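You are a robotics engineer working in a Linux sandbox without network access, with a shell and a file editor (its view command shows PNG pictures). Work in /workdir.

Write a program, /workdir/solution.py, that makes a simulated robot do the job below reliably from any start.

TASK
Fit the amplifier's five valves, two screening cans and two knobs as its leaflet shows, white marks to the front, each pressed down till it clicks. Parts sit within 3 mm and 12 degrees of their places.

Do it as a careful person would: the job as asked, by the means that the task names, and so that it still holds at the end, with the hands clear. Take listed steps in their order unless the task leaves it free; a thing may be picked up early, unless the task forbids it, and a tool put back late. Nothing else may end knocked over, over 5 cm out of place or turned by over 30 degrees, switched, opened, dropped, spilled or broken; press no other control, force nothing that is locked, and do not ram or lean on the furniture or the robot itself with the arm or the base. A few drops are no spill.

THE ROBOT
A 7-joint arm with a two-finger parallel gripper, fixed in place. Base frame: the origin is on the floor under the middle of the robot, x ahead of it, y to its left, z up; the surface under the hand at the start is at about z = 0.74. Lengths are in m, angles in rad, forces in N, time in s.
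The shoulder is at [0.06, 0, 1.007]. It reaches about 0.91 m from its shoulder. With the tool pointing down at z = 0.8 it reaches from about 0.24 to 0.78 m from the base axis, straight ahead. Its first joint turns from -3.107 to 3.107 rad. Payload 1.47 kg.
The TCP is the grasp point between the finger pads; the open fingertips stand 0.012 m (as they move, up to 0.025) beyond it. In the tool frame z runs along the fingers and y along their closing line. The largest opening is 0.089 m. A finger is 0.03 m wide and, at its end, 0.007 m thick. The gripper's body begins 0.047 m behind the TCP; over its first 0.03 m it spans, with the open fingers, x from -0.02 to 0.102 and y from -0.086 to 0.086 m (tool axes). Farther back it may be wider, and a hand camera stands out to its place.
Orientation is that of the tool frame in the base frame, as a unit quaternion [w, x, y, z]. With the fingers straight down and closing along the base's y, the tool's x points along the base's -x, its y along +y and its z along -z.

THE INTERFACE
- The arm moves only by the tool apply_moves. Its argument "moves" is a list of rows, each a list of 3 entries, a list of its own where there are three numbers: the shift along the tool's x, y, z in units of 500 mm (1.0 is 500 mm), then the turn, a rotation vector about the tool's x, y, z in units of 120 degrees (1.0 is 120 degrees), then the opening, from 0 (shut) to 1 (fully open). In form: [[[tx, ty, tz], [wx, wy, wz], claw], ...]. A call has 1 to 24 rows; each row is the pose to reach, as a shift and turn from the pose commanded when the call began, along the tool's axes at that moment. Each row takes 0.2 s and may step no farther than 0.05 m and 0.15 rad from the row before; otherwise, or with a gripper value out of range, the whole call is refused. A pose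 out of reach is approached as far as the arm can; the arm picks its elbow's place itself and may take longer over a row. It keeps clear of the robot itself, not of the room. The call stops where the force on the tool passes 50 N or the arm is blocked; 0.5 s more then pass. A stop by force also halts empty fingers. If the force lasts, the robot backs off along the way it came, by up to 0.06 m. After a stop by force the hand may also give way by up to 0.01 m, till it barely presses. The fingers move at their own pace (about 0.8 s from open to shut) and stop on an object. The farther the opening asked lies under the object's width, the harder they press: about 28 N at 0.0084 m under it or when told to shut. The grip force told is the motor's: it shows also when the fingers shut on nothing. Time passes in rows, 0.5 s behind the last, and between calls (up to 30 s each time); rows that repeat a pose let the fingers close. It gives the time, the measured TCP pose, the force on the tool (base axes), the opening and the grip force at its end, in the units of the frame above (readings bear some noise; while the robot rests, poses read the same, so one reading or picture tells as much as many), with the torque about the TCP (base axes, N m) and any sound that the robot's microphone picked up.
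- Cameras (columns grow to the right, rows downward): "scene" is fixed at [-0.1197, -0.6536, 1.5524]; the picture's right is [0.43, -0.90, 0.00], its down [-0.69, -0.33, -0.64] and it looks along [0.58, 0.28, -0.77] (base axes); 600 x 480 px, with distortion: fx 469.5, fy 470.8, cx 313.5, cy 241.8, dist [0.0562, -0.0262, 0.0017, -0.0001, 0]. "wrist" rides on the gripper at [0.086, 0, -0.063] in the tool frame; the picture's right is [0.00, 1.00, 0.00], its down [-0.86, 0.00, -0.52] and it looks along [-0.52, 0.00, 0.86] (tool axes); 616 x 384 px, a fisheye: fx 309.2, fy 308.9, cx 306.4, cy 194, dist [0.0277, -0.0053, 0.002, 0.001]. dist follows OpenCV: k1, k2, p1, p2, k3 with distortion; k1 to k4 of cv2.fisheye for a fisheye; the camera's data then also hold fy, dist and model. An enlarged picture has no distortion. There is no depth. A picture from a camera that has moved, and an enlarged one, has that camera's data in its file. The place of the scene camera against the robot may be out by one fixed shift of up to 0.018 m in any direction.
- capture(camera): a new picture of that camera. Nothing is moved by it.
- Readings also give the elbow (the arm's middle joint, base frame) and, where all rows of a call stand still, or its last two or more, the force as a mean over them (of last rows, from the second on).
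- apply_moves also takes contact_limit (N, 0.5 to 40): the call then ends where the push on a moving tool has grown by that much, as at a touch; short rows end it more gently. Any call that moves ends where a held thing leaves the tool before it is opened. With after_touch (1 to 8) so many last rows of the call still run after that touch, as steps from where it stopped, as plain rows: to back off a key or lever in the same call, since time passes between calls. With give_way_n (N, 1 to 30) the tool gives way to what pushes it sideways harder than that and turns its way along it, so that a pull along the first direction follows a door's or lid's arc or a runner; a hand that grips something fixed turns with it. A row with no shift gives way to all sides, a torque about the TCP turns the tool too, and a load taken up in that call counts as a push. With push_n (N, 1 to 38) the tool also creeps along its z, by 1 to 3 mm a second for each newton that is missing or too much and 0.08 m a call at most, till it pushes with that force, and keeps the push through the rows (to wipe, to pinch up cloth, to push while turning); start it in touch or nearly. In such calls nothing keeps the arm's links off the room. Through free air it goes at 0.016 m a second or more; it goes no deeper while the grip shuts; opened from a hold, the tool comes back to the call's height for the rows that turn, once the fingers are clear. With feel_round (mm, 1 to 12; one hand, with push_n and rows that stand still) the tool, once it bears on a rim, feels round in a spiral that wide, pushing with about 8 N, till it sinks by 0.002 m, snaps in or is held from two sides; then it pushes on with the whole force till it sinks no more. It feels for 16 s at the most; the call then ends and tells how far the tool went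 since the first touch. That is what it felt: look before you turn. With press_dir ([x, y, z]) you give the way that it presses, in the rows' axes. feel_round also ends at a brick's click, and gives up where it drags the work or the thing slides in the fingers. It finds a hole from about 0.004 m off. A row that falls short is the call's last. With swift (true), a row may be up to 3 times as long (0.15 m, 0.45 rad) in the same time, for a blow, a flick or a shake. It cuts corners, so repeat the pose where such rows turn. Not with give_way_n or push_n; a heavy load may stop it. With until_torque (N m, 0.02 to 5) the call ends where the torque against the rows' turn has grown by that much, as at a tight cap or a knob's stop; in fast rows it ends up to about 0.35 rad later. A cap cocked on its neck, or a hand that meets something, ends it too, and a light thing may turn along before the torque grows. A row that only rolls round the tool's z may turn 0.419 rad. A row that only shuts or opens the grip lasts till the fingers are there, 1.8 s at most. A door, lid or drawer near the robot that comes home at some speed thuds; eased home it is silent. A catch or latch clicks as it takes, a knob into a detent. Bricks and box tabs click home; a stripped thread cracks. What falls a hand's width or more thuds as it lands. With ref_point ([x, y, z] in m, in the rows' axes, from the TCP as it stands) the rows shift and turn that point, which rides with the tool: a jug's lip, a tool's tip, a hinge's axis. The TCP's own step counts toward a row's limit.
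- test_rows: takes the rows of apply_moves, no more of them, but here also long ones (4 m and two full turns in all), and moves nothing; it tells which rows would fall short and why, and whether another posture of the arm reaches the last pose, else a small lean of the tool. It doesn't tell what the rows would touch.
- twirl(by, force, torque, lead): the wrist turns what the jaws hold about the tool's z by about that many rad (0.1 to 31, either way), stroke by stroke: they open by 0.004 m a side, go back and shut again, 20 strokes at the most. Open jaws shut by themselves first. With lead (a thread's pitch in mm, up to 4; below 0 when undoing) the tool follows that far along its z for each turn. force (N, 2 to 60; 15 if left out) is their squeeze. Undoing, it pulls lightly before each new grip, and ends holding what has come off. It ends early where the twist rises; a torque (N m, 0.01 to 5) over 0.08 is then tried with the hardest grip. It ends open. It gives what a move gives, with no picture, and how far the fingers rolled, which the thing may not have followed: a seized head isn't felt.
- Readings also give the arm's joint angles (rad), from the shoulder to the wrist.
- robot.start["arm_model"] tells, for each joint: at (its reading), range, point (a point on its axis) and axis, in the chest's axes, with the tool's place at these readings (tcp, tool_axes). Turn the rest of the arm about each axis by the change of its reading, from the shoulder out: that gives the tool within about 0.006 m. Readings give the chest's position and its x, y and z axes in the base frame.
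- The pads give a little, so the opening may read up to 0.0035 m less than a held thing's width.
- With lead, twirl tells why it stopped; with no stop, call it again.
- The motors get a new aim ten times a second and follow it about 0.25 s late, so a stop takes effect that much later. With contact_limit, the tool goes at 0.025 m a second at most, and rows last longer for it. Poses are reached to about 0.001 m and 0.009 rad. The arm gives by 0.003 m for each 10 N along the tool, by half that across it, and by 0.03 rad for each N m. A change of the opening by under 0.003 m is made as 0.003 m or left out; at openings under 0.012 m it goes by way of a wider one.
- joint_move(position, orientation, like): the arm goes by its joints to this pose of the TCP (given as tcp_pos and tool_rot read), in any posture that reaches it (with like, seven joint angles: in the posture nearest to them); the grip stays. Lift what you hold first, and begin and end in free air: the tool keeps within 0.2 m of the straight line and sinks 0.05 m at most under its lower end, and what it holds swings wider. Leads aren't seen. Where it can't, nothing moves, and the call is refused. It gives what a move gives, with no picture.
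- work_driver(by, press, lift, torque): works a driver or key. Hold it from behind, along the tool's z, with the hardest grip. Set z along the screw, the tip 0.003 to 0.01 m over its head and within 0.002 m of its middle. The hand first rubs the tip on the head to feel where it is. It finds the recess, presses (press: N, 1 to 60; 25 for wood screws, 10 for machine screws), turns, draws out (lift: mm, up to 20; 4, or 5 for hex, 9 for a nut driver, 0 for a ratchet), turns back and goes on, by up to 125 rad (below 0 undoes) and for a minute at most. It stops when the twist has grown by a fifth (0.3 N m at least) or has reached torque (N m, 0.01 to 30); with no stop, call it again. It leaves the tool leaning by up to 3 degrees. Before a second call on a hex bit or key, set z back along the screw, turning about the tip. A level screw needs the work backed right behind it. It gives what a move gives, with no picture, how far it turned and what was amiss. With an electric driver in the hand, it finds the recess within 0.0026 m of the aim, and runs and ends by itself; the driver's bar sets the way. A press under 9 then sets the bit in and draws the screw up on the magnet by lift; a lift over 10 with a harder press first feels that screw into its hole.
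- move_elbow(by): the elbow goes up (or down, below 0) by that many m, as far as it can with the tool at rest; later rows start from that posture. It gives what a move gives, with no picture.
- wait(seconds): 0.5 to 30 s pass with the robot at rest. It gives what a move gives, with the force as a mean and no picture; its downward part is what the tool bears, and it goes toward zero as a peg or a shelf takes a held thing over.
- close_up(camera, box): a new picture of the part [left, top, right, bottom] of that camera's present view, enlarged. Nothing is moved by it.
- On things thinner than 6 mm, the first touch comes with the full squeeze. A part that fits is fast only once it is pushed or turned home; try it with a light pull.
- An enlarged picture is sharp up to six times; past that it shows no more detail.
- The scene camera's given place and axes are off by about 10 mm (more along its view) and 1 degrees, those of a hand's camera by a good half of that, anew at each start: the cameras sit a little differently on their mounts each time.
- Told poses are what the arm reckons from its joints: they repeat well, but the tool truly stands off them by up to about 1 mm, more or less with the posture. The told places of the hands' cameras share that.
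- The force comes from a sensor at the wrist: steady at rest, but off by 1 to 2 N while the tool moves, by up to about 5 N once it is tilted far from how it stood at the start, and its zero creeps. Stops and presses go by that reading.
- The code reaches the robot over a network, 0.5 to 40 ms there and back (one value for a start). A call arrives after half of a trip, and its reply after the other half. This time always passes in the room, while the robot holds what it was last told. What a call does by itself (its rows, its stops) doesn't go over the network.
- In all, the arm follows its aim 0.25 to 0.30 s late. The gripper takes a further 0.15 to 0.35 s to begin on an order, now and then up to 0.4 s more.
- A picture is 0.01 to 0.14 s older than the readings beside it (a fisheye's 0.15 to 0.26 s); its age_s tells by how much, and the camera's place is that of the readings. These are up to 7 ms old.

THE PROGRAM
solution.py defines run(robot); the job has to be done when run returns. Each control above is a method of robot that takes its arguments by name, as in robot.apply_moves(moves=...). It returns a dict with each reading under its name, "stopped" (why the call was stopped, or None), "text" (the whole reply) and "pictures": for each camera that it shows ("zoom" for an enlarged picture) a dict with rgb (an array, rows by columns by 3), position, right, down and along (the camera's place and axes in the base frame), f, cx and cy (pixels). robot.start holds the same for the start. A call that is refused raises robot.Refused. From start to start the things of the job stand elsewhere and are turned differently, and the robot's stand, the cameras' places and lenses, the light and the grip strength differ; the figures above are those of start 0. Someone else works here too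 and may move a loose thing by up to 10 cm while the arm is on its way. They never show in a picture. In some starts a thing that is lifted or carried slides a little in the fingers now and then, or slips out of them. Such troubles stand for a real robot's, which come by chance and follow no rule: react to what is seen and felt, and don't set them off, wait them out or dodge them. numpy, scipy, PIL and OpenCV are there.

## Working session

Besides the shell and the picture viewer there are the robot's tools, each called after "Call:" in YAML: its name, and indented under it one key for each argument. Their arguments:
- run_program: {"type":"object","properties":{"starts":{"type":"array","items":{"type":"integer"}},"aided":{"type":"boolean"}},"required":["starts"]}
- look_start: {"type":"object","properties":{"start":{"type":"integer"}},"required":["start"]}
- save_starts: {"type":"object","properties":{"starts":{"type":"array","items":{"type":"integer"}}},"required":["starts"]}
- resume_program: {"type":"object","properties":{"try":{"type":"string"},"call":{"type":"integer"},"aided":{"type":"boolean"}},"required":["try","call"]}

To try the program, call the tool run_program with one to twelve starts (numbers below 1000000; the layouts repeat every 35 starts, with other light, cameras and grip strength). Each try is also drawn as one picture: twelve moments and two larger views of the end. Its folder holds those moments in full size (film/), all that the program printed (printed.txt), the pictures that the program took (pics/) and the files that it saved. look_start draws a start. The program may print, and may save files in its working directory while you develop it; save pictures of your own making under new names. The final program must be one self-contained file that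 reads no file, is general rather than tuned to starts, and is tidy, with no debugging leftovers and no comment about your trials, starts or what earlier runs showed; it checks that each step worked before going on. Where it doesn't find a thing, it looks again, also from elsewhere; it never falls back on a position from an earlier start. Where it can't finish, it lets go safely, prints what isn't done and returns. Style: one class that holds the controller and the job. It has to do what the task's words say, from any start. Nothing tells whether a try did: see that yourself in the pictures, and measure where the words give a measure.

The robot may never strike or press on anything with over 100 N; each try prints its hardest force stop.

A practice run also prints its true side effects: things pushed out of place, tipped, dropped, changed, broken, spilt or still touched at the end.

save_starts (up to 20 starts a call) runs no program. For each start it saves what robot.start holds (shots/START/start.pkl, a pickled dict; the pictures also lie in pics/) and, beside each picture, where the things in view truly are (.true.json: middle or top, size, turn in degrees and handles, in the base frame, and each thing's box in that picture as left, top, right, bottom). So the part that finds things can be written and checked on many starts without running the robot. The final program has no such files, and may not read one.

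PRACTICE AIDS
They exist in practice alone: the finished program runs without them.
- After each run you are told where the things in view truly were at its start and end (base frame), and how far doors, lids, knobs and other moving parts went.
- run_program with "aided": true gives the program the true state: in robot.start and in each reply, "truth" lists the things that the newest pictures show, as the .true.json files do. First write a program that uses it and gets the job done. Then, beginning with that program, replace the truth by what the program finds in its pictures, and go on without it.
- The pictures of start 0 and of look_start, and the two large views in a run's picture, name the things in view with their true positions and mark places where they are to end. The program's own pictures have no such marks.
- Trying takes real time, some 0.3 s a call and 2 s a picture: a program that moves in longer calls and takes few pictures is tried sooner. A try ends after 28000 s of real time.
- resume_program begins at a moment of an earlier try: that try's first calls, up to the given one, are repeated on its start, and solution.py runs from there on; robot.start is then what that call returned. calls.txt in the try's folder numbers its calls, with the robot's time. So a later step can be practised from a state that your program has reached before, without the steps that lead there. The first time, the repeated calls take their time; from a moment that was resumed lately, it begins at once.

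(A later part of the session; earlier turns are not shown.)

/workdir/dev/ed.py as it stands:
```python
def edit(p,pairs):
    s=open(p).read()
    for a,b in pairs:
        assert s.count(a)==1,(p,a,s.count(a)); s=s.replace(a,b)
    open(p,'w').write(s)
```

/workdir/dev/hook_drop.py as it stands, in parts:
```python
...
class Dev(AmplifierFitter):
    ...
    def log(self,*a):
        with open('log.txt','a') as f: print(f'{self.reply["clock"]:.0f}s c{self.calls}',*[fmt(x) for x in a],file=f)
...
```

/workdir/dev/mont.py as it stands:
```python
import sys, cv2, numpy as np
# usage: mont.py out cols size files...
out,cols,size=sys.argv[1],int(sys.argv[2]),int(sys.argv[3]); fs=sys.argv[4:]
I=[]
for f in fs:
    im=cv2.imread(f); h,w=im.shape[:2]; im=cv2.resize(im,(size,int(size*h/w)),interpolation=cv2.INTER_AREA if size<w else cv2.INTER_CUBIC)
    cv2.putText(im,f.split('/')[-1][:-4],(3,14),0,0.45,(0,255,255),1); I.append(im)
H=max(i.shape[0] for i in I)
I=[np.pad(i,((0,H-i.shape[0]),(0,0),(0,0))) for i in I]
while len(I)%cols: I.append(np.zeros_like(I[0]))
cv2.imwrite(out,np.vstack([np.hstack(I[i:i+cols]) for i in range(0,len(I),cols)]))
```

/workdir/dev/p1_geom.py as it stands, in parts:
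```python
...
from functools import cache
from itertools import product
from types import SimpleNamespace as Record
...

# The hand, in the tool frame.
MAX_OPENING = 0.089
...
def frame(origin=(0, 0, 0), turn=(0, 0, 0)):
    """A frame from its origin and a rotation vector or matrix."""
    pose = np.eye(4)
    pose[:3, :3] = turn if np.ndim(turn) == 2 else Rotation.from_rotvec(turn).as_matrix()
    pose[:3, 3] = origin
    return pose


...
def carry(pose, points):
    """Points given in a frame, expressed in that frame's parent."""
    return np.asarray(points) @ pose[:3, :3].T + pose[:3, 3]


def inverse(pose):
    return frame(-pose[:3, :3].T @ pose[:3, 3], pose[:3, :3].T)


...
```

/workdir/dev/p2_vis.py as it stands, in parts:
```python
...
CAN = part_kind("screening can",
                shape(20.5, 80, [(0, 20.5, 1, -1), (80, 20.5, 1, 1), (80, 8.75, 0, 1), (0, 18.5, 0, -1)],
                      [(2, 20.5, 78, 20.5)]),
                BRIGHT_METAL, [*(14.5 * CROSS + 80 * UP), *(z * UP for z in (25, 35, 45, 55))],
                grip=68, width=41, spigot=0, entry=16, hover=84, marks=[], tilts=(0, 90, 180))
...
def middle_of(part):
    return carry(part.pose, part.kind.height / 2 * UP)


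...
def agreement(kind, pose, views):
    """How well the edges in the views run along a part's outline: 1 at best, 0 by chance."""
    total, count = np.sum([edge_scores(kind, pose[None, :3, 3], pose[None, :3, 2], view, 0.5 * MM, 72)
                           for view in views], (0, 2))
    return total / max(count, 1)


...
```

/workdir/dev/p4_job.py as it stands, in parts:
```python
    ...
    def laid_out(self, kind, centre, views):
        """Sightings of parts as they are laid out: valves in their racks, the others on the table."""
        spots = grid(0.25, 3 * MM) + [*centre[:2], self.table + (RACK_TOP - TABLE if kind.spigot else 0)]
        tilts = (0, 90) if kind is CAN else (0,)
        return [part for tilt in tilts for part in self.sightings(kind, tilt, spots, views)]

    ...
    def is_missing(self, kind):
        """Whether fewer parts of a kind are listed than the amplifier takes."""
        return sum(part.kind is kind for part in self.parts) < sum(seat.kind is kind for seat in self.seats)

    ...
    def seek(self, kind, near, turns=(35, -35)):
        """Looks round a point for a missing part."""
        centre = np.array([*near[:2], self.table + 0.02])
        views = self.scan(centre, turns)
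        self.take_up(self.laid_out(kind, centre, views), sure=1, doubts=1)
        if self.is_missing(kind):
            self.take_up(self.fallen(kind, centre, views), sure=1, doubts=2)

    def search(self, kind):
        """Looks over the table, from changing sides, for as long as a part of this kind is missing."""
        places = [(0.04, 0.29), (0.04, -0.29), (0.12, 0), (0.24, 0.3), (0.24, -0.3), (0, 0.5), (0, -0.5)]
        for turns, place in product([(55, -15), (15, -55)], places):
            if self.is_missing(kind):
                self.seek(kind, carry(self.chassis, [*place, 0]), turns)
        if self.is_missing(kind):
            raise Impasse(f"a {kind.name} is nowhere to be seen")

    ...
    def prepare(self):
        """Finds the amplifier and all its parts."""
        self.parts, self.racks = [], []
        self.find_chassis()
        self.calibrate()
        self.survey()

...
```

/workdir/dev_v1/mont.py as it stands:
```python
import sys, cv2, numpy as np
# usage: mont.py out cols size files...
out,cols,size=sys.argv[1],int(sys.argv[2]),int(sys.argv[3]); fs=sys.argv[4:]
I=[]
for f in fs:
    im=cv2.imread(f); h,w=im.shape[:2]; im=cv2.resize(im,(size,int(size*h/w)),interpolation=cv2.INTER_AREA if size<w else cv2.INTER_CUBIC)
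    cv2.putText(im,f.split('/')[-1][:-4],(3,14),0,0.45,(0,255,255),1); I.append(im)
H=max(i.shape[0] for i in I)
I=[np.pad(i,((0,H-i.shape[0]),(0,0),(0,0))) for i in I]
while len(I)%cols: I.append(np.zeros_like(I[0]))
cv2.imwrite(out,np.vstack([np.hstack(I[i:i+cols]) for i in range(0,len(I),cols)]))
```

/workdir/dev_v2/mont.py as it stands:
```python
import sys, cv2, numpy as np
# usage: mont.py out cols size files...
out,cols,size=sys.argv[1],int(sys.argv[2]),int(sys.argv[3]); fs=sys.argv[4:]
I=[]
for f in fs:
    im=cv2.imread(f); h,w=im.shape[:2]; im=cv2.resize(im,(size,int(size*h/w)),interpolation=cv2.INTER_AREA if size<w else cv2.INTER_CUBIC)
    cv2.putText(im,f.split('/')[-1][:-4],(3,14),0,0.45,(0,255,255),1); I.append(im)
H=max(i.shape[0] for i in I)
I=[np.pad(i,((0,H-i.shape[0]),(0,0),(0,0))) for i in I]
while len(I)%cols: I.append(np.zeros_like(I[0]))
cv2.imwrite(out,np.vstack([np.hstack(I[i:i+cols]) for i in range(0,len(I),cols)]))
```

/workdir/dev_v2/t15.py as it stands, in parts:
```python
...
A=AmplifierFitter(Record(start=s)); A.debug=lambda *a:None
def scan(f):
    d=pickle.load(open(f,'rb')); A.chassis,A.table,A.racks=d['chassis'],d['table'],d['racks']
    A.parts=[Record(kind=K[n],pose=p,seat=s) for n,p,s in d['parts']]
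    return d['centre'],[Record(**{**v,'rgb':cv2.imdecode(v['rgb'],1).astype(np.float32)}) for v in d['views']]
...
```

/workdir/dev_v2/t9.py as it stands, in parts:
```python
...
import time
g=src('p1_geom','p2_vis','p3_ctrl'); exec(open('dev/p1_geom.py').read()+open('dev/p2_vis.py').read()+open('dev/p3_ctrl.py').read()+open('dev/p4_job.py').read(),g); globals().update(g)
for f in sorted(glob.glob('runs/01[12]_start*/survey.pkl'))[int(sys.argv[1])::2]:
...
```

```bash
cd /workdir && awk '/staged/{f=1} f' runs/038_start13/log.txt | cut -c1-200 | head -70; cd runs/038_start13; python ../../dev/mont.py ../../view/a.png 4 330 d030_refit.jpg d031_refit.jpg d033_refit.jpg d034_refit.jpg d036_refit.jpg d037_refit.jpg d039_refit.jpg d040_refit.jpg d042_refit.jpg d043_refit.jpg d044_refit.jpg d046_refit.jpg
```

```text
413s c253 NOTE staged [ 180. -200.  -22.] T180 [146. 110. -41.] T90
413s c253 === FIT screening can [  12. -120.  -16.]
429s c260 scan s29 2 26.5647
448s c267 refit screening can 0.5385 [[ 462.3 -180.7  757.1] [ 69.2  69.3 -69.3]] d30 0.0634
448s c267 part screening can [138.  50. -45.] tilt 90 0.5385 True
462s c275 refit screening can 0.2476 [[ 417.4 -251.3  761.5] [-1.  89.4  1. ]] d31 0.0634
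479s c282 scan s32 2 34.4989
516s c288 refit screening can 0.3025 [[551.7 -86.7 815.1] [-69.3  69.3  69.3]] d33 0.0634
537s c294 refit screening can 0.2415 [[483.7  17.6 855.8] [-61.  147.1  18. ]] d34 0.0634
537s c294 SETBACK the screening can was not where it had been
537s c294 === FIT screening can [  12. -120.  -16.]
562s c300 scan s35 2 106.7711
580s c307 refit screening can 0.5264 [[ 462.6 -180.9  757. ] [ 69.3  69.2 -69.3]] d36 0.0634
580s c307 part screening can [138.  50. -45.] tilt 90 0.5264 True
595s c315 refit screening can 0.2404 [[ 417.2 -254.7  761.1] [-3.3 89.9  3.3]] d37 0.0634
612s c322 scan s38 2 114.4503
654s c328 refit screening can 0.3098 [[604.6   8.7 787.9] [-148.8    0.9   95.6]] d39 0.0634
675s c334 refit screening can 0.2970 [[545.9 -87.9 807. ] [-69.2  69.3  69.2]] d40 0.0634
675s c334 SETBACK the screening can was not where it had been
675s c334 === FIT screening can [  12. -120.  -16.]
702s c340 scan s41 2 190.8170
718s c347 refit screening can 0.4171 [[ 462.3 -188.7  757.4] [ 69.4  69.3 -69.3]] d42 0.0634
764s c355 refit screening can 0.1255 [[ 739.8 -308.8  817.3] [ 80.  92. -51.]] d43 0.0634
776s c361 refit screening can 0.2262 [[ 639.4 -252.   822.8] [-122.3   10.2  122.3]] d44 0.0634
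795s c367 scan s45 2 236.1045
813s c374 refit screening can 0.8693 [[422.5  28.7 820.6] [180.   -0.1   0.2]] d46 0.0634
813s c374 part screening can [ 178. -200.  -22.] tilt 180 0.8693 False
829s c382 refit screening can 0.9074 [[422.2  28.5 820.4] [-180.     0.1   -0.2]] d47 0.0634
829s c382 plan False [[-10.6  -0.   25.2] [-0. 75.  0.]] [[ 409.  -142.6  761. ] [ 100.9   41.8 -100.9]] [-0.  0. -0.] screening can
846s c386 refit screening can 0.9048 [[-0.2  0.1  0.1] [ 0.1 -0.1 -0.1]] d48 0.0634
857s c395 held True 0.9658 [[ 0.2 -1.3 -0.1] [-0.5 -0.1  0. ]] d49 0.0409
869s c399 held False 0.9642 [[-0.8  1.3  0.4] [-0.2 -0.   0. ]] d50 0.0409
891s c414 refit screening can 0.8593 [[ 407.1 -140.   760.2] [ 101.1   41.4 -101.2]] d51 0.0624
891s c414 plan False [[-11.8  -0.   59.4] [ -0. 135.   0.]] [[420.7 -70.9 740.5] [  0.   0. -75.]] [ 0. -0.  0.] screening can
900s c418 refit screening can 0.8479 [[-0.6 -0.3  0.5] [-0.1  0.1 -0. ]] d52 0.0624
912s c427 held True 0.8480 [[ 0.4  1.  -0.1] [ 0.2 -0.4  0. ]] d53 0.0399
922s c431 held False 0.8940 [[ 1.3 -0.5  0.7] [ 0.   0.1 -0. ]] d54 0.0399
947s c447 refit screening can 0.9081 [[420.7 -70.9 740.9] [  0.1  -0.2 -75. ]] d55 0.0637
947s c447 plan True [[ 0.  0. 68.] [180.   0.   0.]] [[588.7 -50.9 786.5] [  -0.   -0. -165.]] [0. 0. 0.]
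961s c451 refit screening can 0.9224 [[ 0.  -0.1 -0.6] [-0.   0.1 -0. ]] d56 0.0637
976s c464 held True 0.8767 [[0.  0.2 0.1] [ 0.1 -0.1  0. ]] d57 0.0399
982s c468 held False 0.9095 [[-0.8 -0.1  0.4] [-0.1 -0.1  0. ]] d58 0.0399
982s c468 landmark  0.8344 [[-0.3 -0.  -0. ] [0. 0. 0.]] d59 0.0399
982s c468 goal shape 0.0007 [[  11.8 -120.1  -16. ] [ 0.  0. 15.]]
997s c480 hop (0, 0, 0) 0.0015 [[0.5 0.2 1.5] [ 0.1 -0.2  0.1]]
997s c481 held False 0.9435 [[-0.6  0.2  0.1] [0.  0.2 0. ]] d60 0.0399
997s c481 off [[-0.2  0.3  1.7] [0.1 0.1 0.1]]
1003s c488 REPLY snap None [[586.9 -50.4 854.1] [-23.7 177.6  -0.4]] 0.0403 [-3.7  0.4 24.1]
1005s c491 eased 0.8541 [ 5.9 -0.3  2.5]  855.6:5/2 855.6:9/3 855.6:12/3 855.5:16/4 855.4:19/4 855.2:23/4 854.1:24/4
```

View /workdir/view/a.png

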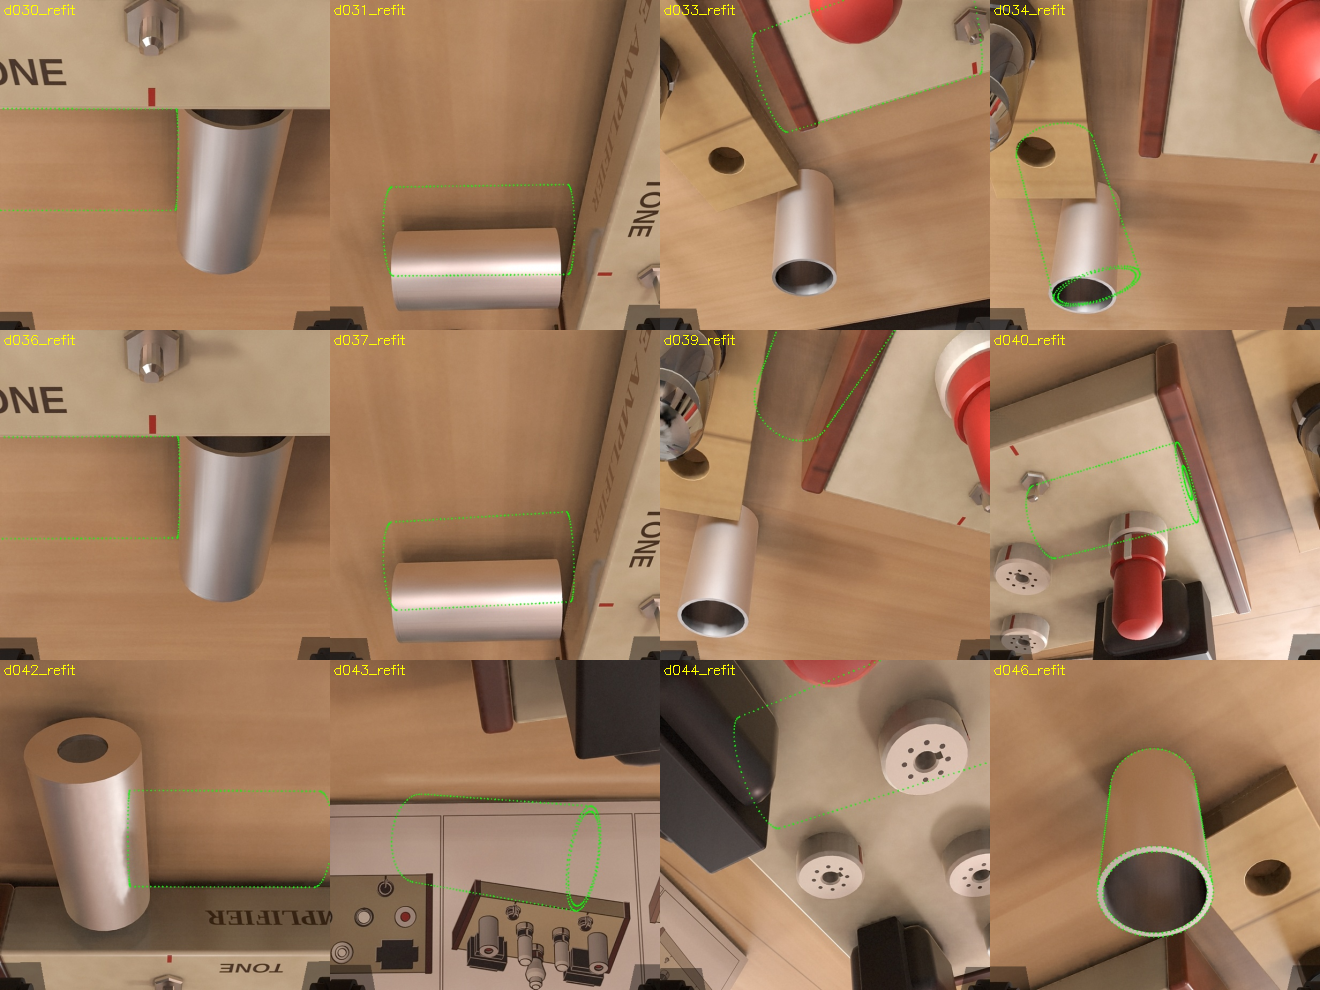

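```bash
cd /workdir && cat > /tmp/sc.py <<'EOF'
import re,glob,numpy as np,collections
np.set_printoptions(precision=2,suppress=True,linewidth=200)
acc=collections.defaultdict(list)
for f in sorted(glob.glob('runs/0[23]*/log.txt')):
    if int(f[5:8])<26: continue
    L=open(f).read().split('\n')
    for i,l in enumerate(L):
        m=re.search(r'c\d+ refit (.*?) (0\.\d+) \[\[ *(-?[\d.]+) ',l)
        if m and abs(float(m.group(3)))>100:
            nxt=' '.join(L[i+1:i+6])
            ok=' plan ' in L[i+1] and 'held True' in nxt
            if ok: acc[m.group(1)].append((float(m.group(2)),f[5:-8]))
for k,v in acc.items():
    v.sort(); print(k,len(v),np.percentile([a for a,_ in v],[0,2,5,10,50]),v[:6])
EOF
python /tmp/sc.py; sed -n 110,338p dev/p2_vis.py
```

```text
brown valve 45 [0.58 0.59 0.64 0.67 0.81] [(0.5781, '031_start33'), (0.5963, '034_start33'), (0.6382, '027_start14'), (0.6571, '031_start33'), (0.6692, '033_start34'), (0.6755, '028_start22')]
black valve 64 [0.55 0.56 0.6  0.61 0.78] [(0.548, '031_start31'), (0.5595, '032_start62'), (0.5628, '032_start60'), (0.5965, '031_start33'), (0.5983, '034_start11'), (0.6001, '031_start34')]
red valve 124 [0.6  0.66 0.73 0.8  0.87] [(0.6017, '027_start14'), (0.6374, '027_start18'), (0.6394, '032_start68'), (0.6767, '027_start18'), (0.6769, '027_start18'), (0.6801, '037_start33')]
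screening can 181 [0.51 0.59 0.62 0.67 0.87] [(0.5131, '037_start5'), (0.5384, '034_start2'), (0.5737, '028_start20'), (0.5874, '027_start18'), (0.5889, '028_start22'), (0.5978, '034_start33')]
knob 182 [0.43 0.51 0.65 0.68 0.8 ] [(0.4304, '029_start29'), (0.4416, '029_start27'), (0.4427, '029_start27'), (0.4462, '029_start31'), (0.5468, '036_start19'), (0.6142, '028_start20')]
def outline(kind, origins, axes, eye, count):
    """Edge points, their tangents and whether they show, for N poses: (N, M, 3), (N, M, 3), (N, M)."""
    sight = eye - origins
    eye_z = (sight * axes).sum(1, keepdims=True)
    toward = sight - eye_z * axes
    eye_r = np.linalg.norm(toward, axis=1, keepdims=True) + 1e-9
    basis = np.stack([toward / eye_r, np.cross(axes, toward / eye_r), axes], 1)
    points, tangents, shows = [], [], []
    angles = (np.arange(count) + 0.5) * 2 * np.pi / count + 0 * eye_z
    for z, radius, from_side, end in kind.rims:
        points.append(radius * level(angles) + z * UP)
        tangents.append(level(angles + np.pi / 2))
        shows.append((from_side * np.cos(angles) * eye_r > radius) | (end * (eye_z - z) > 0.12 * eye_r))
    for (z0, r0, z1, r1), side in product(kind.walls, (-1, 1)):
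        grazing = (r0 + (r1 - r0) * (eye_z - z0) / (z1 - z0)) / eye_r
        outward = level(side * np.arccos(np.clip(grazing, -1, 1)))
        shares = np.linspace(0, 1, max(2, int(count * (z1 - z0) / 0.12)))[:, None]
        run = (r1 - r0) * outward + (z1 - z0) * UP
        points.append(r0 * outward + z0 * UP + shares * run)
        tangents.append(unit(run) + 0 * shares)
        shows.append((abs(grazing) < 0.9) & (shares.T >= 0))
    return (origins[:, None] + np.concatenate(points, 1) @ basis, np.concatenate(tangents, 1) @ basis,
            np.concatenate(shows, 1))


def outline_pixels(kind, origins, axes, view, count):
    """The outline in a picture: pixels, unit normals and whether each can be seen there."""
    points, tangents, shows = outline(kind, origins, axes, view.pose[:3, 3], count)
    pixels = project(view, points)
    along = unit(project(view, points + 0.2 * MM * tangents) - pixels)
    return pixels, along[..., ::-1] * [-1, 1], shows & (sample(open_field(view), pixels) > 0.99)


def open_field(view):
    """1 where the picture shows the room, 0 where it shows the fingers."""
    if not hasattr(view, "free"):
        view.free = np.ones(view.rgb.shape[:2], np.float32)
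        for low, high in [*finger_boxes(view.width), ([-0.03, -0.06, -0.06], [0.024, 0.06, -0.047])]:
            corners = np.array(list(product(*zip(np.array(low) - 1.2 * MM, np.array(high) + 1.2 * MM))))
            pixels = np.clip(project(view, carry(view.tool, corners)), -2e4, 2e4)
            cv2.fillConvexPoly(view.free, cv2.convexHull(pixels.astype(np.int32)), 0)
    return view.free


def masked(view, points):
    """The view without the part of it that a body with these corner points hides."""
    free = open_field(view).copy()
    hull = cv2.convexHull(np.clip(project(view, points), -2e4, 2e4).astype(np.int32))
    cv2.fillConvexPoly(free, hull, 0)
    cv2.polylines(free, [hull], True, 0, 12)
    return Record(**{**vars(view), "free": free})


def tones(view):
    """The picture on a scale on which equal steps are about equally sure."""
    return np.log(view.rgb + 0.3 * np.median(view.rgb.mean(2)) + 4)


def edge_field(view, blur):
    """Per pixel the direction of the edge through it, as a doubled angle weighted from 0 to 1."""
    fields = vars(view).setdefault("fields", {})
    blur = max(round(2 * blur) / 2, 1.0)
    if blur not in fields:
        smooth = cv2.GaussianBlur(tones(view), (0, 0), blur)
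        gx, gy = np.gradient(smooth * np.float32(2.5 * blur), axis=(1, 0))
        xx, yy, xy = (gx * gx).mean(2), (gy * gy).mean(2), (gx * gy).mean(2)
        fields[blur] = np.dstack([xx - yy, 2 * xy]) / (xx + yy + 0.05 ** 2)[..., None]
    return fields[blur]


def edge_scores(kind, origins, axes, view, slack, count=20):
    """For N poses the sum of their outline's agreement with the picture's edges, and its number of points."""
    blur = slack * view.f / np.linalg.norm(origins.mean(0) - view.pose[:3, 3])
    pixels, normals, shows = outline_pixels(kind, origins, axes, view, count)
    doubled = np.stack([normals[..., 0] ** 2 - normals[..., 1] ** 2, 2 * normals[..., 0] * normals[..., 1]], -1)
    return ((sample(edge_field(view, blur), pixels) * doubled).sum(-1) * shows).sum(1), shows.sum(1)


def agreement(kind, pose, views):
    """How well the edges in the views run along a part's outline: 1 at best, 0 by chance."""
    total, count = np.sum([edge_scores(kind, pose[None, :3, 3], pose[None, :3, 2], view, 0.5 * MM, 72)
                           for view in views], (0, 2))
    return total / max(count, 1)


def nearest_edges(view, pixels, normals, reach):
    """The offset along each normal of the likeliest edge within `reach` pixels, and its weight."""
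    steps = np.arange(-np.ceil(reach) - 2, np.ceil(reach) + 2.1, 0.5)
    lines = pixels[:, None] + steps[:, None] * normals[:, None]
    along = normals[:, None, ::-1] * [-1, 1]
    if not hasattr(view, "smooth"):
        view.smooth = cv2.GaussianBlur(np.sqrt(view.rgb + 8), (0, 0), 0.9)
    profile = np.mean([sample(view.smooth, lines + k * along) for k in (-3, -1.5, 0, 1.5, 3)], axis=0)
    slope = np.linalg.norm(profile[:, 2:] - profile[:, :-2], axis=2) / profile.mean((1, 2))[:, None]
    middle = slope[:, 1:-1]
    peaks = (middle >= slope[:, :-2]) & (middle > slope[:, 2:])
    merit = peaks * np.sqrt(middle) * np.exp(-0.5 * (steps[2:-2] / reach) ** 2)
    rows, k = np.arange(len(pixels)), merit.argmax(1)
    before, peak, after = (slope[rows, k + i] for i in range(3))
    offsets = steps[k + 2] + 0.25 * np.clip((after - before) / (2 * peak - before - after + 1e-9), -1, 1)
    return offsets, peaks[rows, k] * peak ** 2 / (peak ** 2 + 0.02 ** 2)


def fit_outline(kind, pose, views, freedoms, reaches=(2.5, 1.2, 0.6, 0.4), least=30):
    """Fits a part's frame to the edges in the views: (frame, share of its outline that lies on edges).

    freedoms: rows of (shift, turn about the part's middle) in the base frame, each as large as is expected.
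    least: the share is reckoned of at least so many points a view.
    """
    middle = carry(pose, [0, 0, kind.height / 2])

    def placed(x):
        twist = x @ freedoms
        return frame(middle + twist[:3], twist[3:]) @ frame(-middle) @ pose

    def pixels_at(x, view):
        moved = placed(x)
        return [a[0] for a in outline_pixels(kind, moved[None, :3, 3], moved[None, :3, 2], view, 72)]

    x, share = np.zeros(len(freedoms)), 0.0
    for reach in reaches:
        gaps, slopes, weights = [], [], []
        for view in views:
            scale = view.f * MM / np.linalg.norm(middle - view.pose[:3, 3])
            pixels, normals, shows = pixels_at(x, view)
            if shows.any():
                offsets, sure = nearest_edges(view, pixels[shows], normals[shows], max(reach * scale, 1.5))
                moved = [(pixels_at(x + 0.01 * e, view)[0] - pixels) / 0.01 for e in np.eye(len(x))]
                gaps.append(offsets / max(scale, 2))
                slopes.append((np.array(moved) * normals).sum(2).T[shows] / max(scale, 2))
                weights.append(sure)
        if not gaps:
            break
        gaps, slopes, weights = np.concatenate(gaps), np.concatenate(slopes), np.concatenate(weights)
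        change = np.zeros(len(x))
        for spread in reach * np.array([1, 0.7, 0.5, 0.35, 0.35]):
            trust = weights / (1 + ((gaps - slopes @ change) / spread) ** 2) / (3 * spread) ** 2
            change = np.linalg.solve(slopes.T * trust @ slopes + np.eye(len(x)), slopes.T * trust @ gaps - x)
        x = x + change
        share = np.sum(weights * (abs(gaps - slopes @ change) < 0.4)) / max(len(gaps), least * len(views))
    return placed(x), share


def fit_resting(kind, pose, views, doubt, free=False):
    """Fits the frame of a part at rest, which may be out by `doubt`; its height and tilt only if they are `free`."""
    freedoms = np.diag([doubt, doubt, *((doubt, 0.15, 0.15) if free else (0.5 * MM, 0.004, 0.004)), 0.1])
    reaches = [reach for reach in (6, 4, 4, 2.5, 1.2, 0.6, 0.4) if reach * MM <= doubt]
    return fit_outline(kind, pose, views, freedoms[:5] if is_upright(pose) else freedoms, reaches, 80)


def fit_unknown(kind, pose, views, doubt, fallen):
    """Also settles which end of a part is its top, and how a fallen one is propped up: (frame, score)."""
    upended = pose @ frame(kind.height * UP, (np.pi, 0, 0))
    guesses = [pose] if is_upright(pose) and kind is not CAN else [pose, upended]
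    fits = []
    for guess, free in product(guesses, {False, fallen}):
        fitted, share = fit_resting(kind, guess, views, 6 * MM if free else doubt, free)
        fits.append((fitted, (share + agreement(kind, fitted, views)) / 2 - 0.03 * free))
    return max(fits, key=lambda fit: fit[1])


def tints(view):
    """Per pixel the logarithms of brightness, red over green and red over blue, less their medians."""
    if not hasattr(view, "tints"):
        logs = np.log(cv2.GaussianBlur(view.rgb, (0, 0), 1.5) + 8)
        values = np.dstack([logs.mean(2), logs[..., 0] - logs[..., 1], logs[..., 0] - logs[..., 2]])
        view.tints = values - np.median(values[open_field(view) > 0], axis=0)
    return view.tints


def has_tint(kind, stance, spots, views):
    """Whether the views that see each spot show the colour of a part resting there."""
    passed, seen = 0, 0
    for view in views:
        pixels = project(view, spots[..., None, :] + carry(stance, kind.probes))
        free, values = (sample(open_field(view), pixels) > 0.99).all(-1), sample(tints(view), pixels)
        passed, seen = passed + free * ((values > kind.tint[0]) & (values < kind.tint[1])).all(-1).sum(-1), seen + free
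    return (seen > 0) & (passed >= 2 * seen)


def likely_frames(kind, poses, spots, allowed, views, count):
    """The frames, among the poses set at their allowed spots of a grid, whose outlines agree best with the views."""
    slack = 0.45 * np.linalg.norm(np.diff(spots, axis=1), axis=-1).min()
    scores = np.zeros((len(poses), *spots.shape[:2]))
    for stance, score, mask in zip(poses, scores, allowed):
        origins = spots[mask] + stance[:3, 3]
        if len(origins):
            sums, counts = np.sum([edge_scores(kind, origins, stance[:3, 2] + 0 * origins, view, slack)
                                   for view in views], 0)
            score[mask] = sums / (counts + 15)
    best, which = scores.max(0), scores.argmax(0)
    peaks = np.argwhere((best == cv2.dilate(best, np.ones((7, 7)))) & (best > 0))
    peaks = peaks[np.argsort(-best[tuple(peaks.T)])[:count]]
    return [shifted(poses[which[row, col]], spots[row, col]) for row, col in peaks]


def find_mark(kind, pose, views):
    """The turn about the part's z at which its white mark is seen, or None."""
    angles = np.arange(-180, 180) * DEG
    outward, across = level(angles), level(angles + np.pi / 2)
    total, weight = 0, 0
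    for (r0, z0, r1, z1, wide), view in product(kind.marks, views):
        line = np.array([r * outward + z * UP for r, z in np.linspace([r0, z0], [r1, z1], 8)])
        points = np.array([line + share * wide * across for share in (-1, -0.8, -0.15, 0.15, 0.8, 1)])
        pixels = project(view, carry(pose, points))
        pale = np.log(sample(view.rgb, pixels)[..., 1:].min(-1) + 10)
        contrast = pale[2:4].min(0) - np.maximum(pale[:2].min(0), pale[4:].min(0))
        sight = unit(carry(inverse(pose), view.pose[:3, 3]) - line.mean(0))
        facing = (unit((z1 - z0) * outward + (r0 - r1) * UP) * sight).sum(1)
        seen = np.clip(5 * facing - 0.7, 0, 1) * (sample(open_field(view), pixels) > 0.99).all((0, 1))
        total, weight = total + seen * np.quantile(contrast, 0.3, axis=0), weight + seen
    scores = total / np.maximum(weight, 1)
    if scores.max() < 0.25:
        return None
    near = np.clip(scores - 0.4 * scores.max(), 0, None) * (abs(wrap(angles - angles[scores.argmax()])) < 15 * DEG)
    return heading(near @ outward)


def find_tick(view, shaft):
    """The shift of the red tick from its place in front of a shaft's frame, or None."""
    patch = grid(8 * MM, 0.1 * MM)
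    colours = sample(view.rgb, project(view, carry(shaft, patch + TICK))) + 5
    redness = np.log(colours[..., 0] / colours[..., 1])
    redness = np.clip(redness - np.median(redness) - 0.2, 0, 0.3)
    match = cv2.filter2D(redness, -1, np.ones((21, 61)) / (21 * 61))
    if match.max() < 0.12:
        return None
    redness *= (abs(patch - patch.reshape(-1, 3)[match.argmax()]) < [4 * MM, 2 * MM, 1]).all(-1)
    return shaft[:3, :3] @ np.average(patch.reshape(-1, 3), axis=0, weights=redness.ravel())
```

```bash
cd /workdir && cat > /tmp/x.py <<'EOF'
import sys; sys.path.insert(0,'/workdir/dev')
from t15 import *
for f in ('s029','s035','s041'):
    c,v=scan(f'runs/038_start13/{f}.pkl')
    print(f,(carry(inverse(A.chassis),c)*1e3).round(),[p.kind.name for p in A.parts if p.kind is CAN])
    for p in sorted(A.laid_out(CAN,c,v),key=lambda p:-p.score)[:5]:
        print('  ',(carry(inverse(A.chassis),middle_of(p))*1e3).round(),(A.chassis[:3,:3].T@p.pose[:3,2]).round(2),round(p.score,2),round(agreement(CAN,p.pose,v),2))
    cv2.imwrite(f'view/{f}.png',np.hstack([cv2.resize(x.rgb[...,::-1],(600,600)) for x in v]))
EOF
python /tmp/x.py; grep -n "SETBACK\|staged\|part scr\|plan\|NOTE" runs/038_start13/log.txt | cut -c1-200 | head -30
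```

```text
s029 [ 40. 290. -42.] ['screening can']
   [145.  84. -41.] [ 1.    0.01 -0.  ] 0.42 0.5
   [119.  63. -41.] [-0.02  1.    0.  ] 0.3 0.32
   [-157.  332.  -42.] [-1.    0.03  0.  ] 0.23 0.23
   [-61. 207. -22.] [ 0. -0. -1.] 0.18 0.14
   [-56. 243. -22.] [-0.  0.  1.] 0.18 0.12
s035 [ 40. 290. -42.] ['screening can']
   [145.  84. -41.] [ 1. -0. -0.] 0.45 0.51
   [115.  63. -41.] [-0.18 -0.98 -0.  ] 0.27 0.31
   [-119.  209.  -42.] [-0.09  1.   -0.  ] 0.26 0.25
   [141. 140. -41.] [-0.97  0.24 -0.  ] 0.23 0.27
   [-60. 207. -22.] [-0.  0. -1.] 0.2 0.15
s041 [ 40. 290. -42.] ['screening can']
   [145.  83. -41.] [-1.   -0.01  0.  ] 0.44 0.51
   [116.  64. -41.] [0.2  0.98 0.  ] 0.27 0.28
   [143. 139. -41.] [-0.98  0.2  -0.  ] 0.24 0.27
   [-171.  322.  -22.] [ 0. -0. -1.] 0.22 0.17
   [-60. 206. -22.] [-0. -0. -1.] 0.18 0.15
4:57s c35 part screening can [-43. 330. -42.] tilt 90 0.8093 False
9:57s c35 part screening can [  -3. -374.  -42.] tilt 90 0.7048 False
15:76s c41 plan True [[ 0.  0. 50.] [178.5  23.5   0. ]] [[588.7 -50.9 802.5] [  0.   0. 180.]] [-0. -0. -0.]
27:134s c86 plan True [[ 0.  0. 50.] [180.   0.   0.]] [[ 588.7 -290.9  802.5] [  0.   0. 180.]] [ 0. -0.  0.]
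45:301s c186 part screening can [145. 111. -42.] tilt 90 0.7436 False
54:413s c253 NOTE staged [ 180. -200.  -22.] T180 [146. 110. -41.] T90
58:448s c267 part screening can [138.  50. -45.] tilt 90 0.5385 True
63:537s c294 SETBACK the screening can was not where it had been
67:580s c307 part screening can [138.  50. -45.] tilt 90 0.5264 True
72:675s c334 SETBACK the screening can was not where it had been
80:813s c374 part screening can [ 178. -200.  -22.] tilt 180 0.8693 False
82:829s c382 plan False [[-10.6  -0.   25.2] [-0. 75.  0.]] [[ 409.  -142.6  761. ] [ 100.9   41.8 -100.9]] [-0.  0. -0.] screening can
87:891s c414 plan False [[-11.8  -0.   59.4] [ -0. 135.   0.]] [[420.7 -70.9 740.5] [  0.   0. -75.]] [ 0. -0.  0.] screening can
92:947s c447 plan True [[ 0.  0. 68.] [180.   0.   0.]] [[588.7 -50.9 786.5] [  -0.   -0. -165.]] [0. 0. 0.][ WARN:0@3.600] global loadsave.cpp:1063 imwrite_ Unsupported depth image for selected encoder is fallbacked to CV_8U.
```

```bash
cd /workdir && python - <<'EOF'
import sys; sys.path.insert(0,'dev')
from ed import edit
edit('dev/p4_job.py',[("""        \"\"\"Looks over the table, from changing sides, for as long as a part of this kind is missing.\"\"\"
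        places = [(0.04, 0.29), (0.04, -0.29), (0.12, 0), (0.24, 0.3), (0.24, -0.3), (0, 0.5), (0, -0.5)]
        for turns, place in product([(55, -15), (15, -55)], places):
            if self.is_missing(kind):
                self.seek(kind, carry(self.chassis, [*place, 0]), turns)
""","""        \"\"\"Looks over the table, going on from where it left off, for as long as a part of this kind is missing.\"\"\"
        for _ in LOOKOUTS:
            if self.is_missing(kind):
                turns, place = next(self.lookouts)
                self.seek(kind, carry(self.chassis, [*place, 0]), turns)
""")])
edit('dev/p1_geom.py',[("from itertools import product","from itertools import cycle, product"),
("""# The hand, in the tool frame.""","""# Searching: the sides to look from, in degrees, and the places to look at, in the chassis frame.
LOOKOUTS = list(product([(55, -15), (15, -55)],
                        [(0.04, 0.29), (0.04, -0.29), (0.12, 0), (0.24, 0.3), (0.24, -0.3), (0, 0.5), (0, -0.5)]))

# The hand, in the tool frame.""")])
edit('dev/p3_ctrl.py',[("""        self.racks = []
        self.held = None
""","""        self.racks = []
        self.lookouts = cycle(LOOKOUTS)
        self.held = None
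""")])
EOF
sh dev/build.sh; tail -5 solution.py; cp -r dev dev_v3; cat dev/final.py
```

```text
        self.log('=== FIT',seat.kind,seat.place*1e3)
        try: return super().fit(seat)
        except Setback as e: self.log('SETBACK',e); raise
def run(robot):
    Dev(robot).run()
import re,ast
s=''.join(open(f'/workdir/dev/{n}.py').read() for n in ('p1_geom','p2_vis','p3_ctrl','p4_job'))
s=re.sub(r'^ *self\.debug\(.*\n','',s,flags=re.M).replace('Refused as e:','Refused:')
s=s.rstrip('\n')+'\n\n\ndef run(robot):\n    AmplifierFitter(robot).run()\n'
open('/workdir/solution.py','w').write(s)
t=ast.parse(s)
for i,l in enumerate(s.split('\n'),1):
    if len(l)>120 or l!=l.rstrip() or 'debug' in l: print('LINE',i,len(l),l.strip())
words=re.findall(r'\w+',s)
for n in ast.walk(t):
    if isinstance(n,ast.FunctionDef):
        if words.count(n.name)<2 and n.name!='__init__': print('UNUSED',n.name)
        st={x.id for x in ast.walk(n) if isinstance(x,ast.Name) and isinstance(x.ctx,ast.Store)}|{a.arg for a in n.args.args}
        ld={x.id for x in ast.walk(n) if isinstance(x,ast.Name) and isinstance(x.ctx,ast.Load)}
        if st-ld-{'_'}: print('UNREAD',n.name,st-ld-{'_'})
for n in t.body:
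    if isinstance(n,ast.Assign):
        for x in ast.walk(n.targets[0]):
            if isinstance(x,ast.Name) and words.count(x.id)<2: print('UNUSED',x.id)
for a in set(re.findall(r'self\.(\w+) *=',s)):
    if len(re.findall(r'self\.%s\b(?! *=[^=])'%a,s))==0: print('ATTR',a)
top=[n for n in t.body if isinstance(n,ast.FunctionDef)]+[m for n in t.body if isinstance(n,ast.ClassDef) for m in n.body if isinstance(m,ast.FunctionDef)]
print('no doc:',[n.name for n in top if not ast.get_docstring(n)]); print(len(s.split('\n')),'lines')
```

Call:
run_program:
  starts: [105,106,107,108,109,110]

```text
start 105: the program ran to its end; ended at 767 s after 511 calls; force stops 0; side effects: none; picture: runs/039_start105/film.png
truly, at the start (base frame, m): brown based valve middle [0.722, -0.343, 0.798], turned -116.0 degrees; black based valve middle [0.67, -0.289, 0.796], turned -86.0 degrees; black based valve middle [0.327, -0.624, 0.796], turned 175.0 degrees; red valve middle [0.274, -0.571, 0.784], turned -100.0 degrees; red valve middle [0.618, -0.235, 0.784], turned -171.0 degrees; screening can middle [0.789, -0.268, 0.78], turned -162.0 degrees; screening can middle [0.208, -0.693, 0.76], turned -133.0 degrees; pointer knob middle [0.471, -0.167, 0.749], turned -75.0 degrees; pointer knob middle [0.14, -0.502, 0.749], turned -133.0 degrees; amplifier chassis middle [0.481, -0.438, 0.792], turned -135.0 degrees; short valve rack middle [0.301, -0.598, 0.751], turned -135.0 degrees
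truly, at the end (base frame, m): brown based valve middle [0.52, -0.478, 0.838], turned -135.0 degrees; black based valve middle [0.501, -0.402, 0.836], turned -135.0 degrees; black based valve middle [0.444, -0.458, 0.836], turned -135.0 degrees; red valve middle [0.557, -0.345, 0.824], turned -134.0 degrees; screening can middle [0.557, -0.345, 0.826], turned 2.0 degrees; screening can middle [0.387, -0.515, 0.826], turned -23.0 degrees; pointer knob middle [0.489, -0.333, 0.799], turned -134.0 degrees; pointer knob middle [0.376, -0.446, 0.799], turned -139.0 degrees; amplifier chassis middle [0.481, -0.438, 0.792], turned -135.0 degrees; short valve rack middle [0.301, -0.598, 0.751], turned -135.0 degrees; long valve rack middle [0.67, -0.289, 0.751], turned -136.0 degrees; amplifier leaflet middle [0.732, -0.612, 0.873], turned -137.0 degrees
All parts are fitted.

start 106: the program ran to its end; ended at 989 s after 655 calls; force stops 0; side effects: none; picture: runs/039_start106/film.png
truly, at the start (base frame, m): brown based valve middle [0.667, 0.104, 0.798], turned -69.0 degrees; black based valve middle [0.592, 0.103, 0.796], turned -39.0 degrees; black based valve middle [0.629, -0.347, 0.796], turned -137.0 degrees; red valve middle [0.554, -0.351, 0.784], turned -52.0 degrees; red valve middle [0.517, 0.102, 0.784], turned -124.0 degrees; screening can middle [0.614, 0.202, 0.76], turned 38.0 degrees; screening can middle [0.664, -0.467, 0.76], turned 151.0 degrees; pointer knob middle [0.517, 0.215, 0.749], turned 129.0 degrees; pointer knob middle [0.409, -0.422, 0.749], turned -42.0 degrees; amplifier chassis middle [0.6, -0.12, 0.792], turned -90.0 degrees; long valve rack middle [0.592, 0.103, 0.751], turned -89.0 degrees
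truly, at the end (base frame, m): brown based valve middle [0.656, -0.12, 0.838], turned -90.0 degrees; black based valve middle [0.588, -0.08, 0.836], turned -90.0 degrees; black based valve middle [0.588, -0.16, 0.836], turned -89.0 degrees; red valve middle [0.588, -0.24, 0.824], turned -89.0 degrees; red valve middle [0.588, 0.0, 0.824], turned -90.0 degrees; screening can middle [0.588, 0.0, 0.826], turned 109.0 degrees; screening can middle [0.588, -0.24, 0.826], turned 15.0 degrees; pointer knob middle [0.531, -0.04, 0.799], turned -94.0 degrees; pointer knob middle [0.531, -0.2, 0.799], turned -90.0 degrees; amplifier chassis middle [0.6, -0.12, 0.792], turned -90.0 degrees; short valve rack middle [0.592, -0.349, 0.751], turned -87.0 degrees; amplifier leaflet middle [0.834, -0.122, 0.873], turned -92.0 degrees; long valve rack middle [0.592, 0.103, 0.751], turned -89.0 degrees
Setback: the screening can was not where it had been.
All parts are fitted.

start 107: the program ran to its end; ended at 656 s after 444 calls; force stops 0; side effects: none; picture: runs/039_start107/film.png
truly, at the start (base frame, m): brown based valve middle [0.662, 0.226, 0.798], turned -62.0 degrees; black based valve middle [0.588, 0.216, 0.796], turned -32.0 degrees; black based valve middle [0.6, -0.257, 0.796], turned -133.0 degrees; red valve middle [0.525, -0.266, 0.784], turned -48.0 degrees; red valve middle [0.513, 0.206, 0.784], turned -117.0 degrees; screening can middle [0.629, 0.316, 0.78], turned -92.0 degrees; screening can middle [0.703, -0.328, 0.78], turned -97.0 degrees; pointer knob middle [0.445, 0.331, 0.749], turned 168.0 degrees; pointer knob middle [0.628, -0.388, 0.749], turned -53.0 degrees; amplifier chassis middle [0.6, -0.02, 0.792],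 turned -90.0 degrees; short valve rack middle [0.563, -0.262, 0.751], turned -83.0 degrees
truly, at the end (base frame, m): brown based valve middle [0.656, -0.02, 0.838], turned -90.0 degrees; black based valve middle [0.588, 0.02, 0.836], turned -90.0 degrees; black based valve middle [0.588, -0.06, 0.836], turned -90.0 degrees; red valve middle [0.588, -0.14, 0.824], turned -90.0 degrees; red valve middle [0.588, 0.1, 0.824], turned -90.0 degrees; screening can middle [0.588, 0.1, 0.826], turned 118.0 degrees; screening can middle [0.588, -0.14, 0.826], turned 128.0 degrees; pointer knob middle [0.531, 0.06, 0.799], turned -84.0 degrees; pointer knob middle [0.531, -0.1, 0.799], turned -90.0 degrees; amplifier chassis middle [0.6, -0.02, 0.792], turned -90.0 degrees; short valve rack middle [0.563, -0.262, 0.751], turned -83.0 degrees; long valve rack middle [0.588, 0.216, 0.751], turned -82.0 degrees; amplifier leaflet middle [0.855, 0.075, 0.873], turned -89.0 degrees
All parts are fitted.

start 108: the program ran to its end; ended at 651 s after 456 calls; force stops 0; side effects: none; picture: runs/039_start108/film.png
truly, at the start (base frame, m): brown based valve middle [0.691, 0.123, 0.798], turned -68.0 degrees; black based valve middle [0.616, 0.119, 0.796], turned -38.0 degrees; black based valve middle [0.585, -0.351, 0.796], turned -131.0 degrees; red valve middle [0.511, -0.362, 0.784], turned -46.0 degrees; red valve middle [0.549, 0.11, 0.784], turned 164.0 degrees; screening can middle [0.623, 0.244, 0.78], turned -53.0 degrees; screening can middle [0.621, -0.464, 0.78], turned -87.0 degrees; pointer knob middle [0.427, 0.177, 0.749], turned -83.0 degrees; pointer knob middle [0.424, -0.437, 0.749], turned -86.0 degrees; short valve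 rack middle [0.548, -0.357, 0.751], turned -81.0 degrees; amplifier chassis middle [0.6, -0.12, 0.792], turned -90.0 degrees
truly, at the end (base frame, m): brown based valve middle [0.656, -0.12, 0.838], turned -90.0 degrees; black based valve middle [0.588, -0.08, 0.836], turned -90.0 degrees; black based valve middle [0.588, -0.16, 0.836], turned -90.0 degrees; red valve middle [0.588, -0.24, 0.824], turned -90.0 degrees; red valve middle [0.588, 0.0, 0.824], turned -90.0 degrees; screening can middle [0.588, 0.0, 0.826], turned 155.0 degrees; screening can middle [0.588, -0.24, 0.826], turned 128.0 degrees; pointer knob middle [0.531, -0.04, 0.799], turned -90.0 degrees; pointer knob middle [0.531, -0.2, 0.799], turned -90.0 degrees; amplifier chassis middle [0.6, -0.12, 0.792], turned -90.0 degrees; short valve rack middle [0.548, -0.357, 0.751], turned -81.0 degrees; amplifier leaflet middle [0.861, -0.242, 0.873], turned -102.0 degrees; long valve rack middle [0.616, 0.119, 0.751], turned -88.0 degrees
All parts are fitted.

start 109: the program ran to its end; ended at 714 s after 497 calls; force stops 0; side effects: none; picture: runs/039_start109/film.png
truly, at the start (base frame, m): brown based valve middle [0.69, 0.156, 0.798], turned -71.0 degrees; black based valve middle [0.615, 0.158, 0.796], turned -41.0 degrees; black based valve middle [0.687, -0.302, 0.796], turned -138.0 degrees; red valve middle [0.612, -0.305, 0.784], turned -53.0 degrees; red valve middle [0.54, 0.16, 0.784], turned -126.0 degrees; screening can middle [0.672, 0.308, 0.76], turned -15.0 degrees; screening can middle [0.547, -0.388, 0.78], turned -111.0 degrees; pointer knob middle [0.552, 0.245, 0.749], turned -127.0 degrees; pointer knob middle [0.484, -0.303, 0.749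], turned -92.0 degrees; short valve rack middle [0.65, -0.304, 0.751], turned -88.0 degrees
truly, at the end (base frame, m): brown based valve middle [0.756, -0.07, 0.838], turned -90.0 degrees; black based valve middle [0.688, -0.03, 0.836], turned -90.0 degrees; black based valve middle [0.688, -0.11, 0.836], turned -89.0 degrees; red valve middle [0.688, -0.19, 0.824], turned -89.0 degrees; red valve middle [0.688, 0.05, 0.824], turned -90.0 degrees; screening can middle [0.688, 0.05, 0.826], turned 29.0 degrees; screening can middle [0.688, -0.19, 0.826], turned 99.0 degrees; pointer knob middle [0.631, 0.01, 0.799], turned -90.0 degrees; pointer knob middle [0.631, -0.15, 0.799], turned -90.0 degrees; amplifier chassis middle [0.7, -0.07, 0.792], turned -90.0 degrees; short valve rack middle [0.65, -0.304, 0.751], turned -88.0 degrees; amplifier leaflet middle [0.951, -0.069, 0.873], turned -94.0 degrees; long valve rack middle [0.615, 0.158, 0.751], turned -91.0 degrees
All parts are fitted.

start 110: the program ran to its end; ended at 671 s after 446 calls; force stops 0; side effects: none; picture: runs/039_start110/film.png
truly, at the start (base frame, m): brown based valve middle [0.608, 0.26, 0.798], turned 35.0 degrees; black based valve middle [0.54, 0.26, 0.796], turned -38.0 degrees; black based valve middle [0.599, -0.21, 0.796], turned -140.0 degrees; red valve middle [0.524, -0.211, 0.784], turned -55.0 degrees; red valve middle [0.465, 0.257, 0.784], turned -123.0 degrees; screening can middle [0.571, 0.358, 0.78], turned -114.0 degrees; screening can middle [0.606, -0.322, 0.78], turned -55.0 degrees; pointer knob middle [0.384, 0.365, 0.749], turned -129.0 degrees; pointer knob middle [0.469, -0.336, 0.749], turned -55.0 degrees; short valve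 rack middle [0.561, -0.211, 0.751], turned -90.0 degrees; amplifier chassis middle [0.55, 0.03, 0.792], turned -90.0 degrees
truly, at the end (base frame, m): brown based valve middle [0.606, 0.03, 0.838], turned -89.0 degrees; black based valve middle [0.538, 0.07, 0.836], turned -90.0 degrees; black based valve middle [0.538, -0.01, 0.836], turned -90.0 degrees; red valve middle [0.538, -0.09, 0.824], turned -90.0 degrees; red valve middle [0.538, 0.15, 0.824], turned -90.0 degrees; screening can middle [0.538, 0.15, 0.826], turned 111.0 degrees; screening can middle [0.538, -0.09, 0.826], turned 155.0 degrees; pointer knob middle [0.481, 0.11, 0.799], turned -90.0 degrees; pointer knob middle [0.481, -0.05, 0.799], turned -93.0 degrees; amplifier chassis middle [0.55, 0.03, 0.792], turned -90.0 degrees; short valve rack middle [0.561, -0.211, 0.751], turned -90.0 degrees; long valve rack middle [0.539, 0.26, 0.751], turned -88.0 degrees; amplifier leaflet middle [0.85, 0.045, 0.873], turned -87.0 degrees
All parts are fitted.
```

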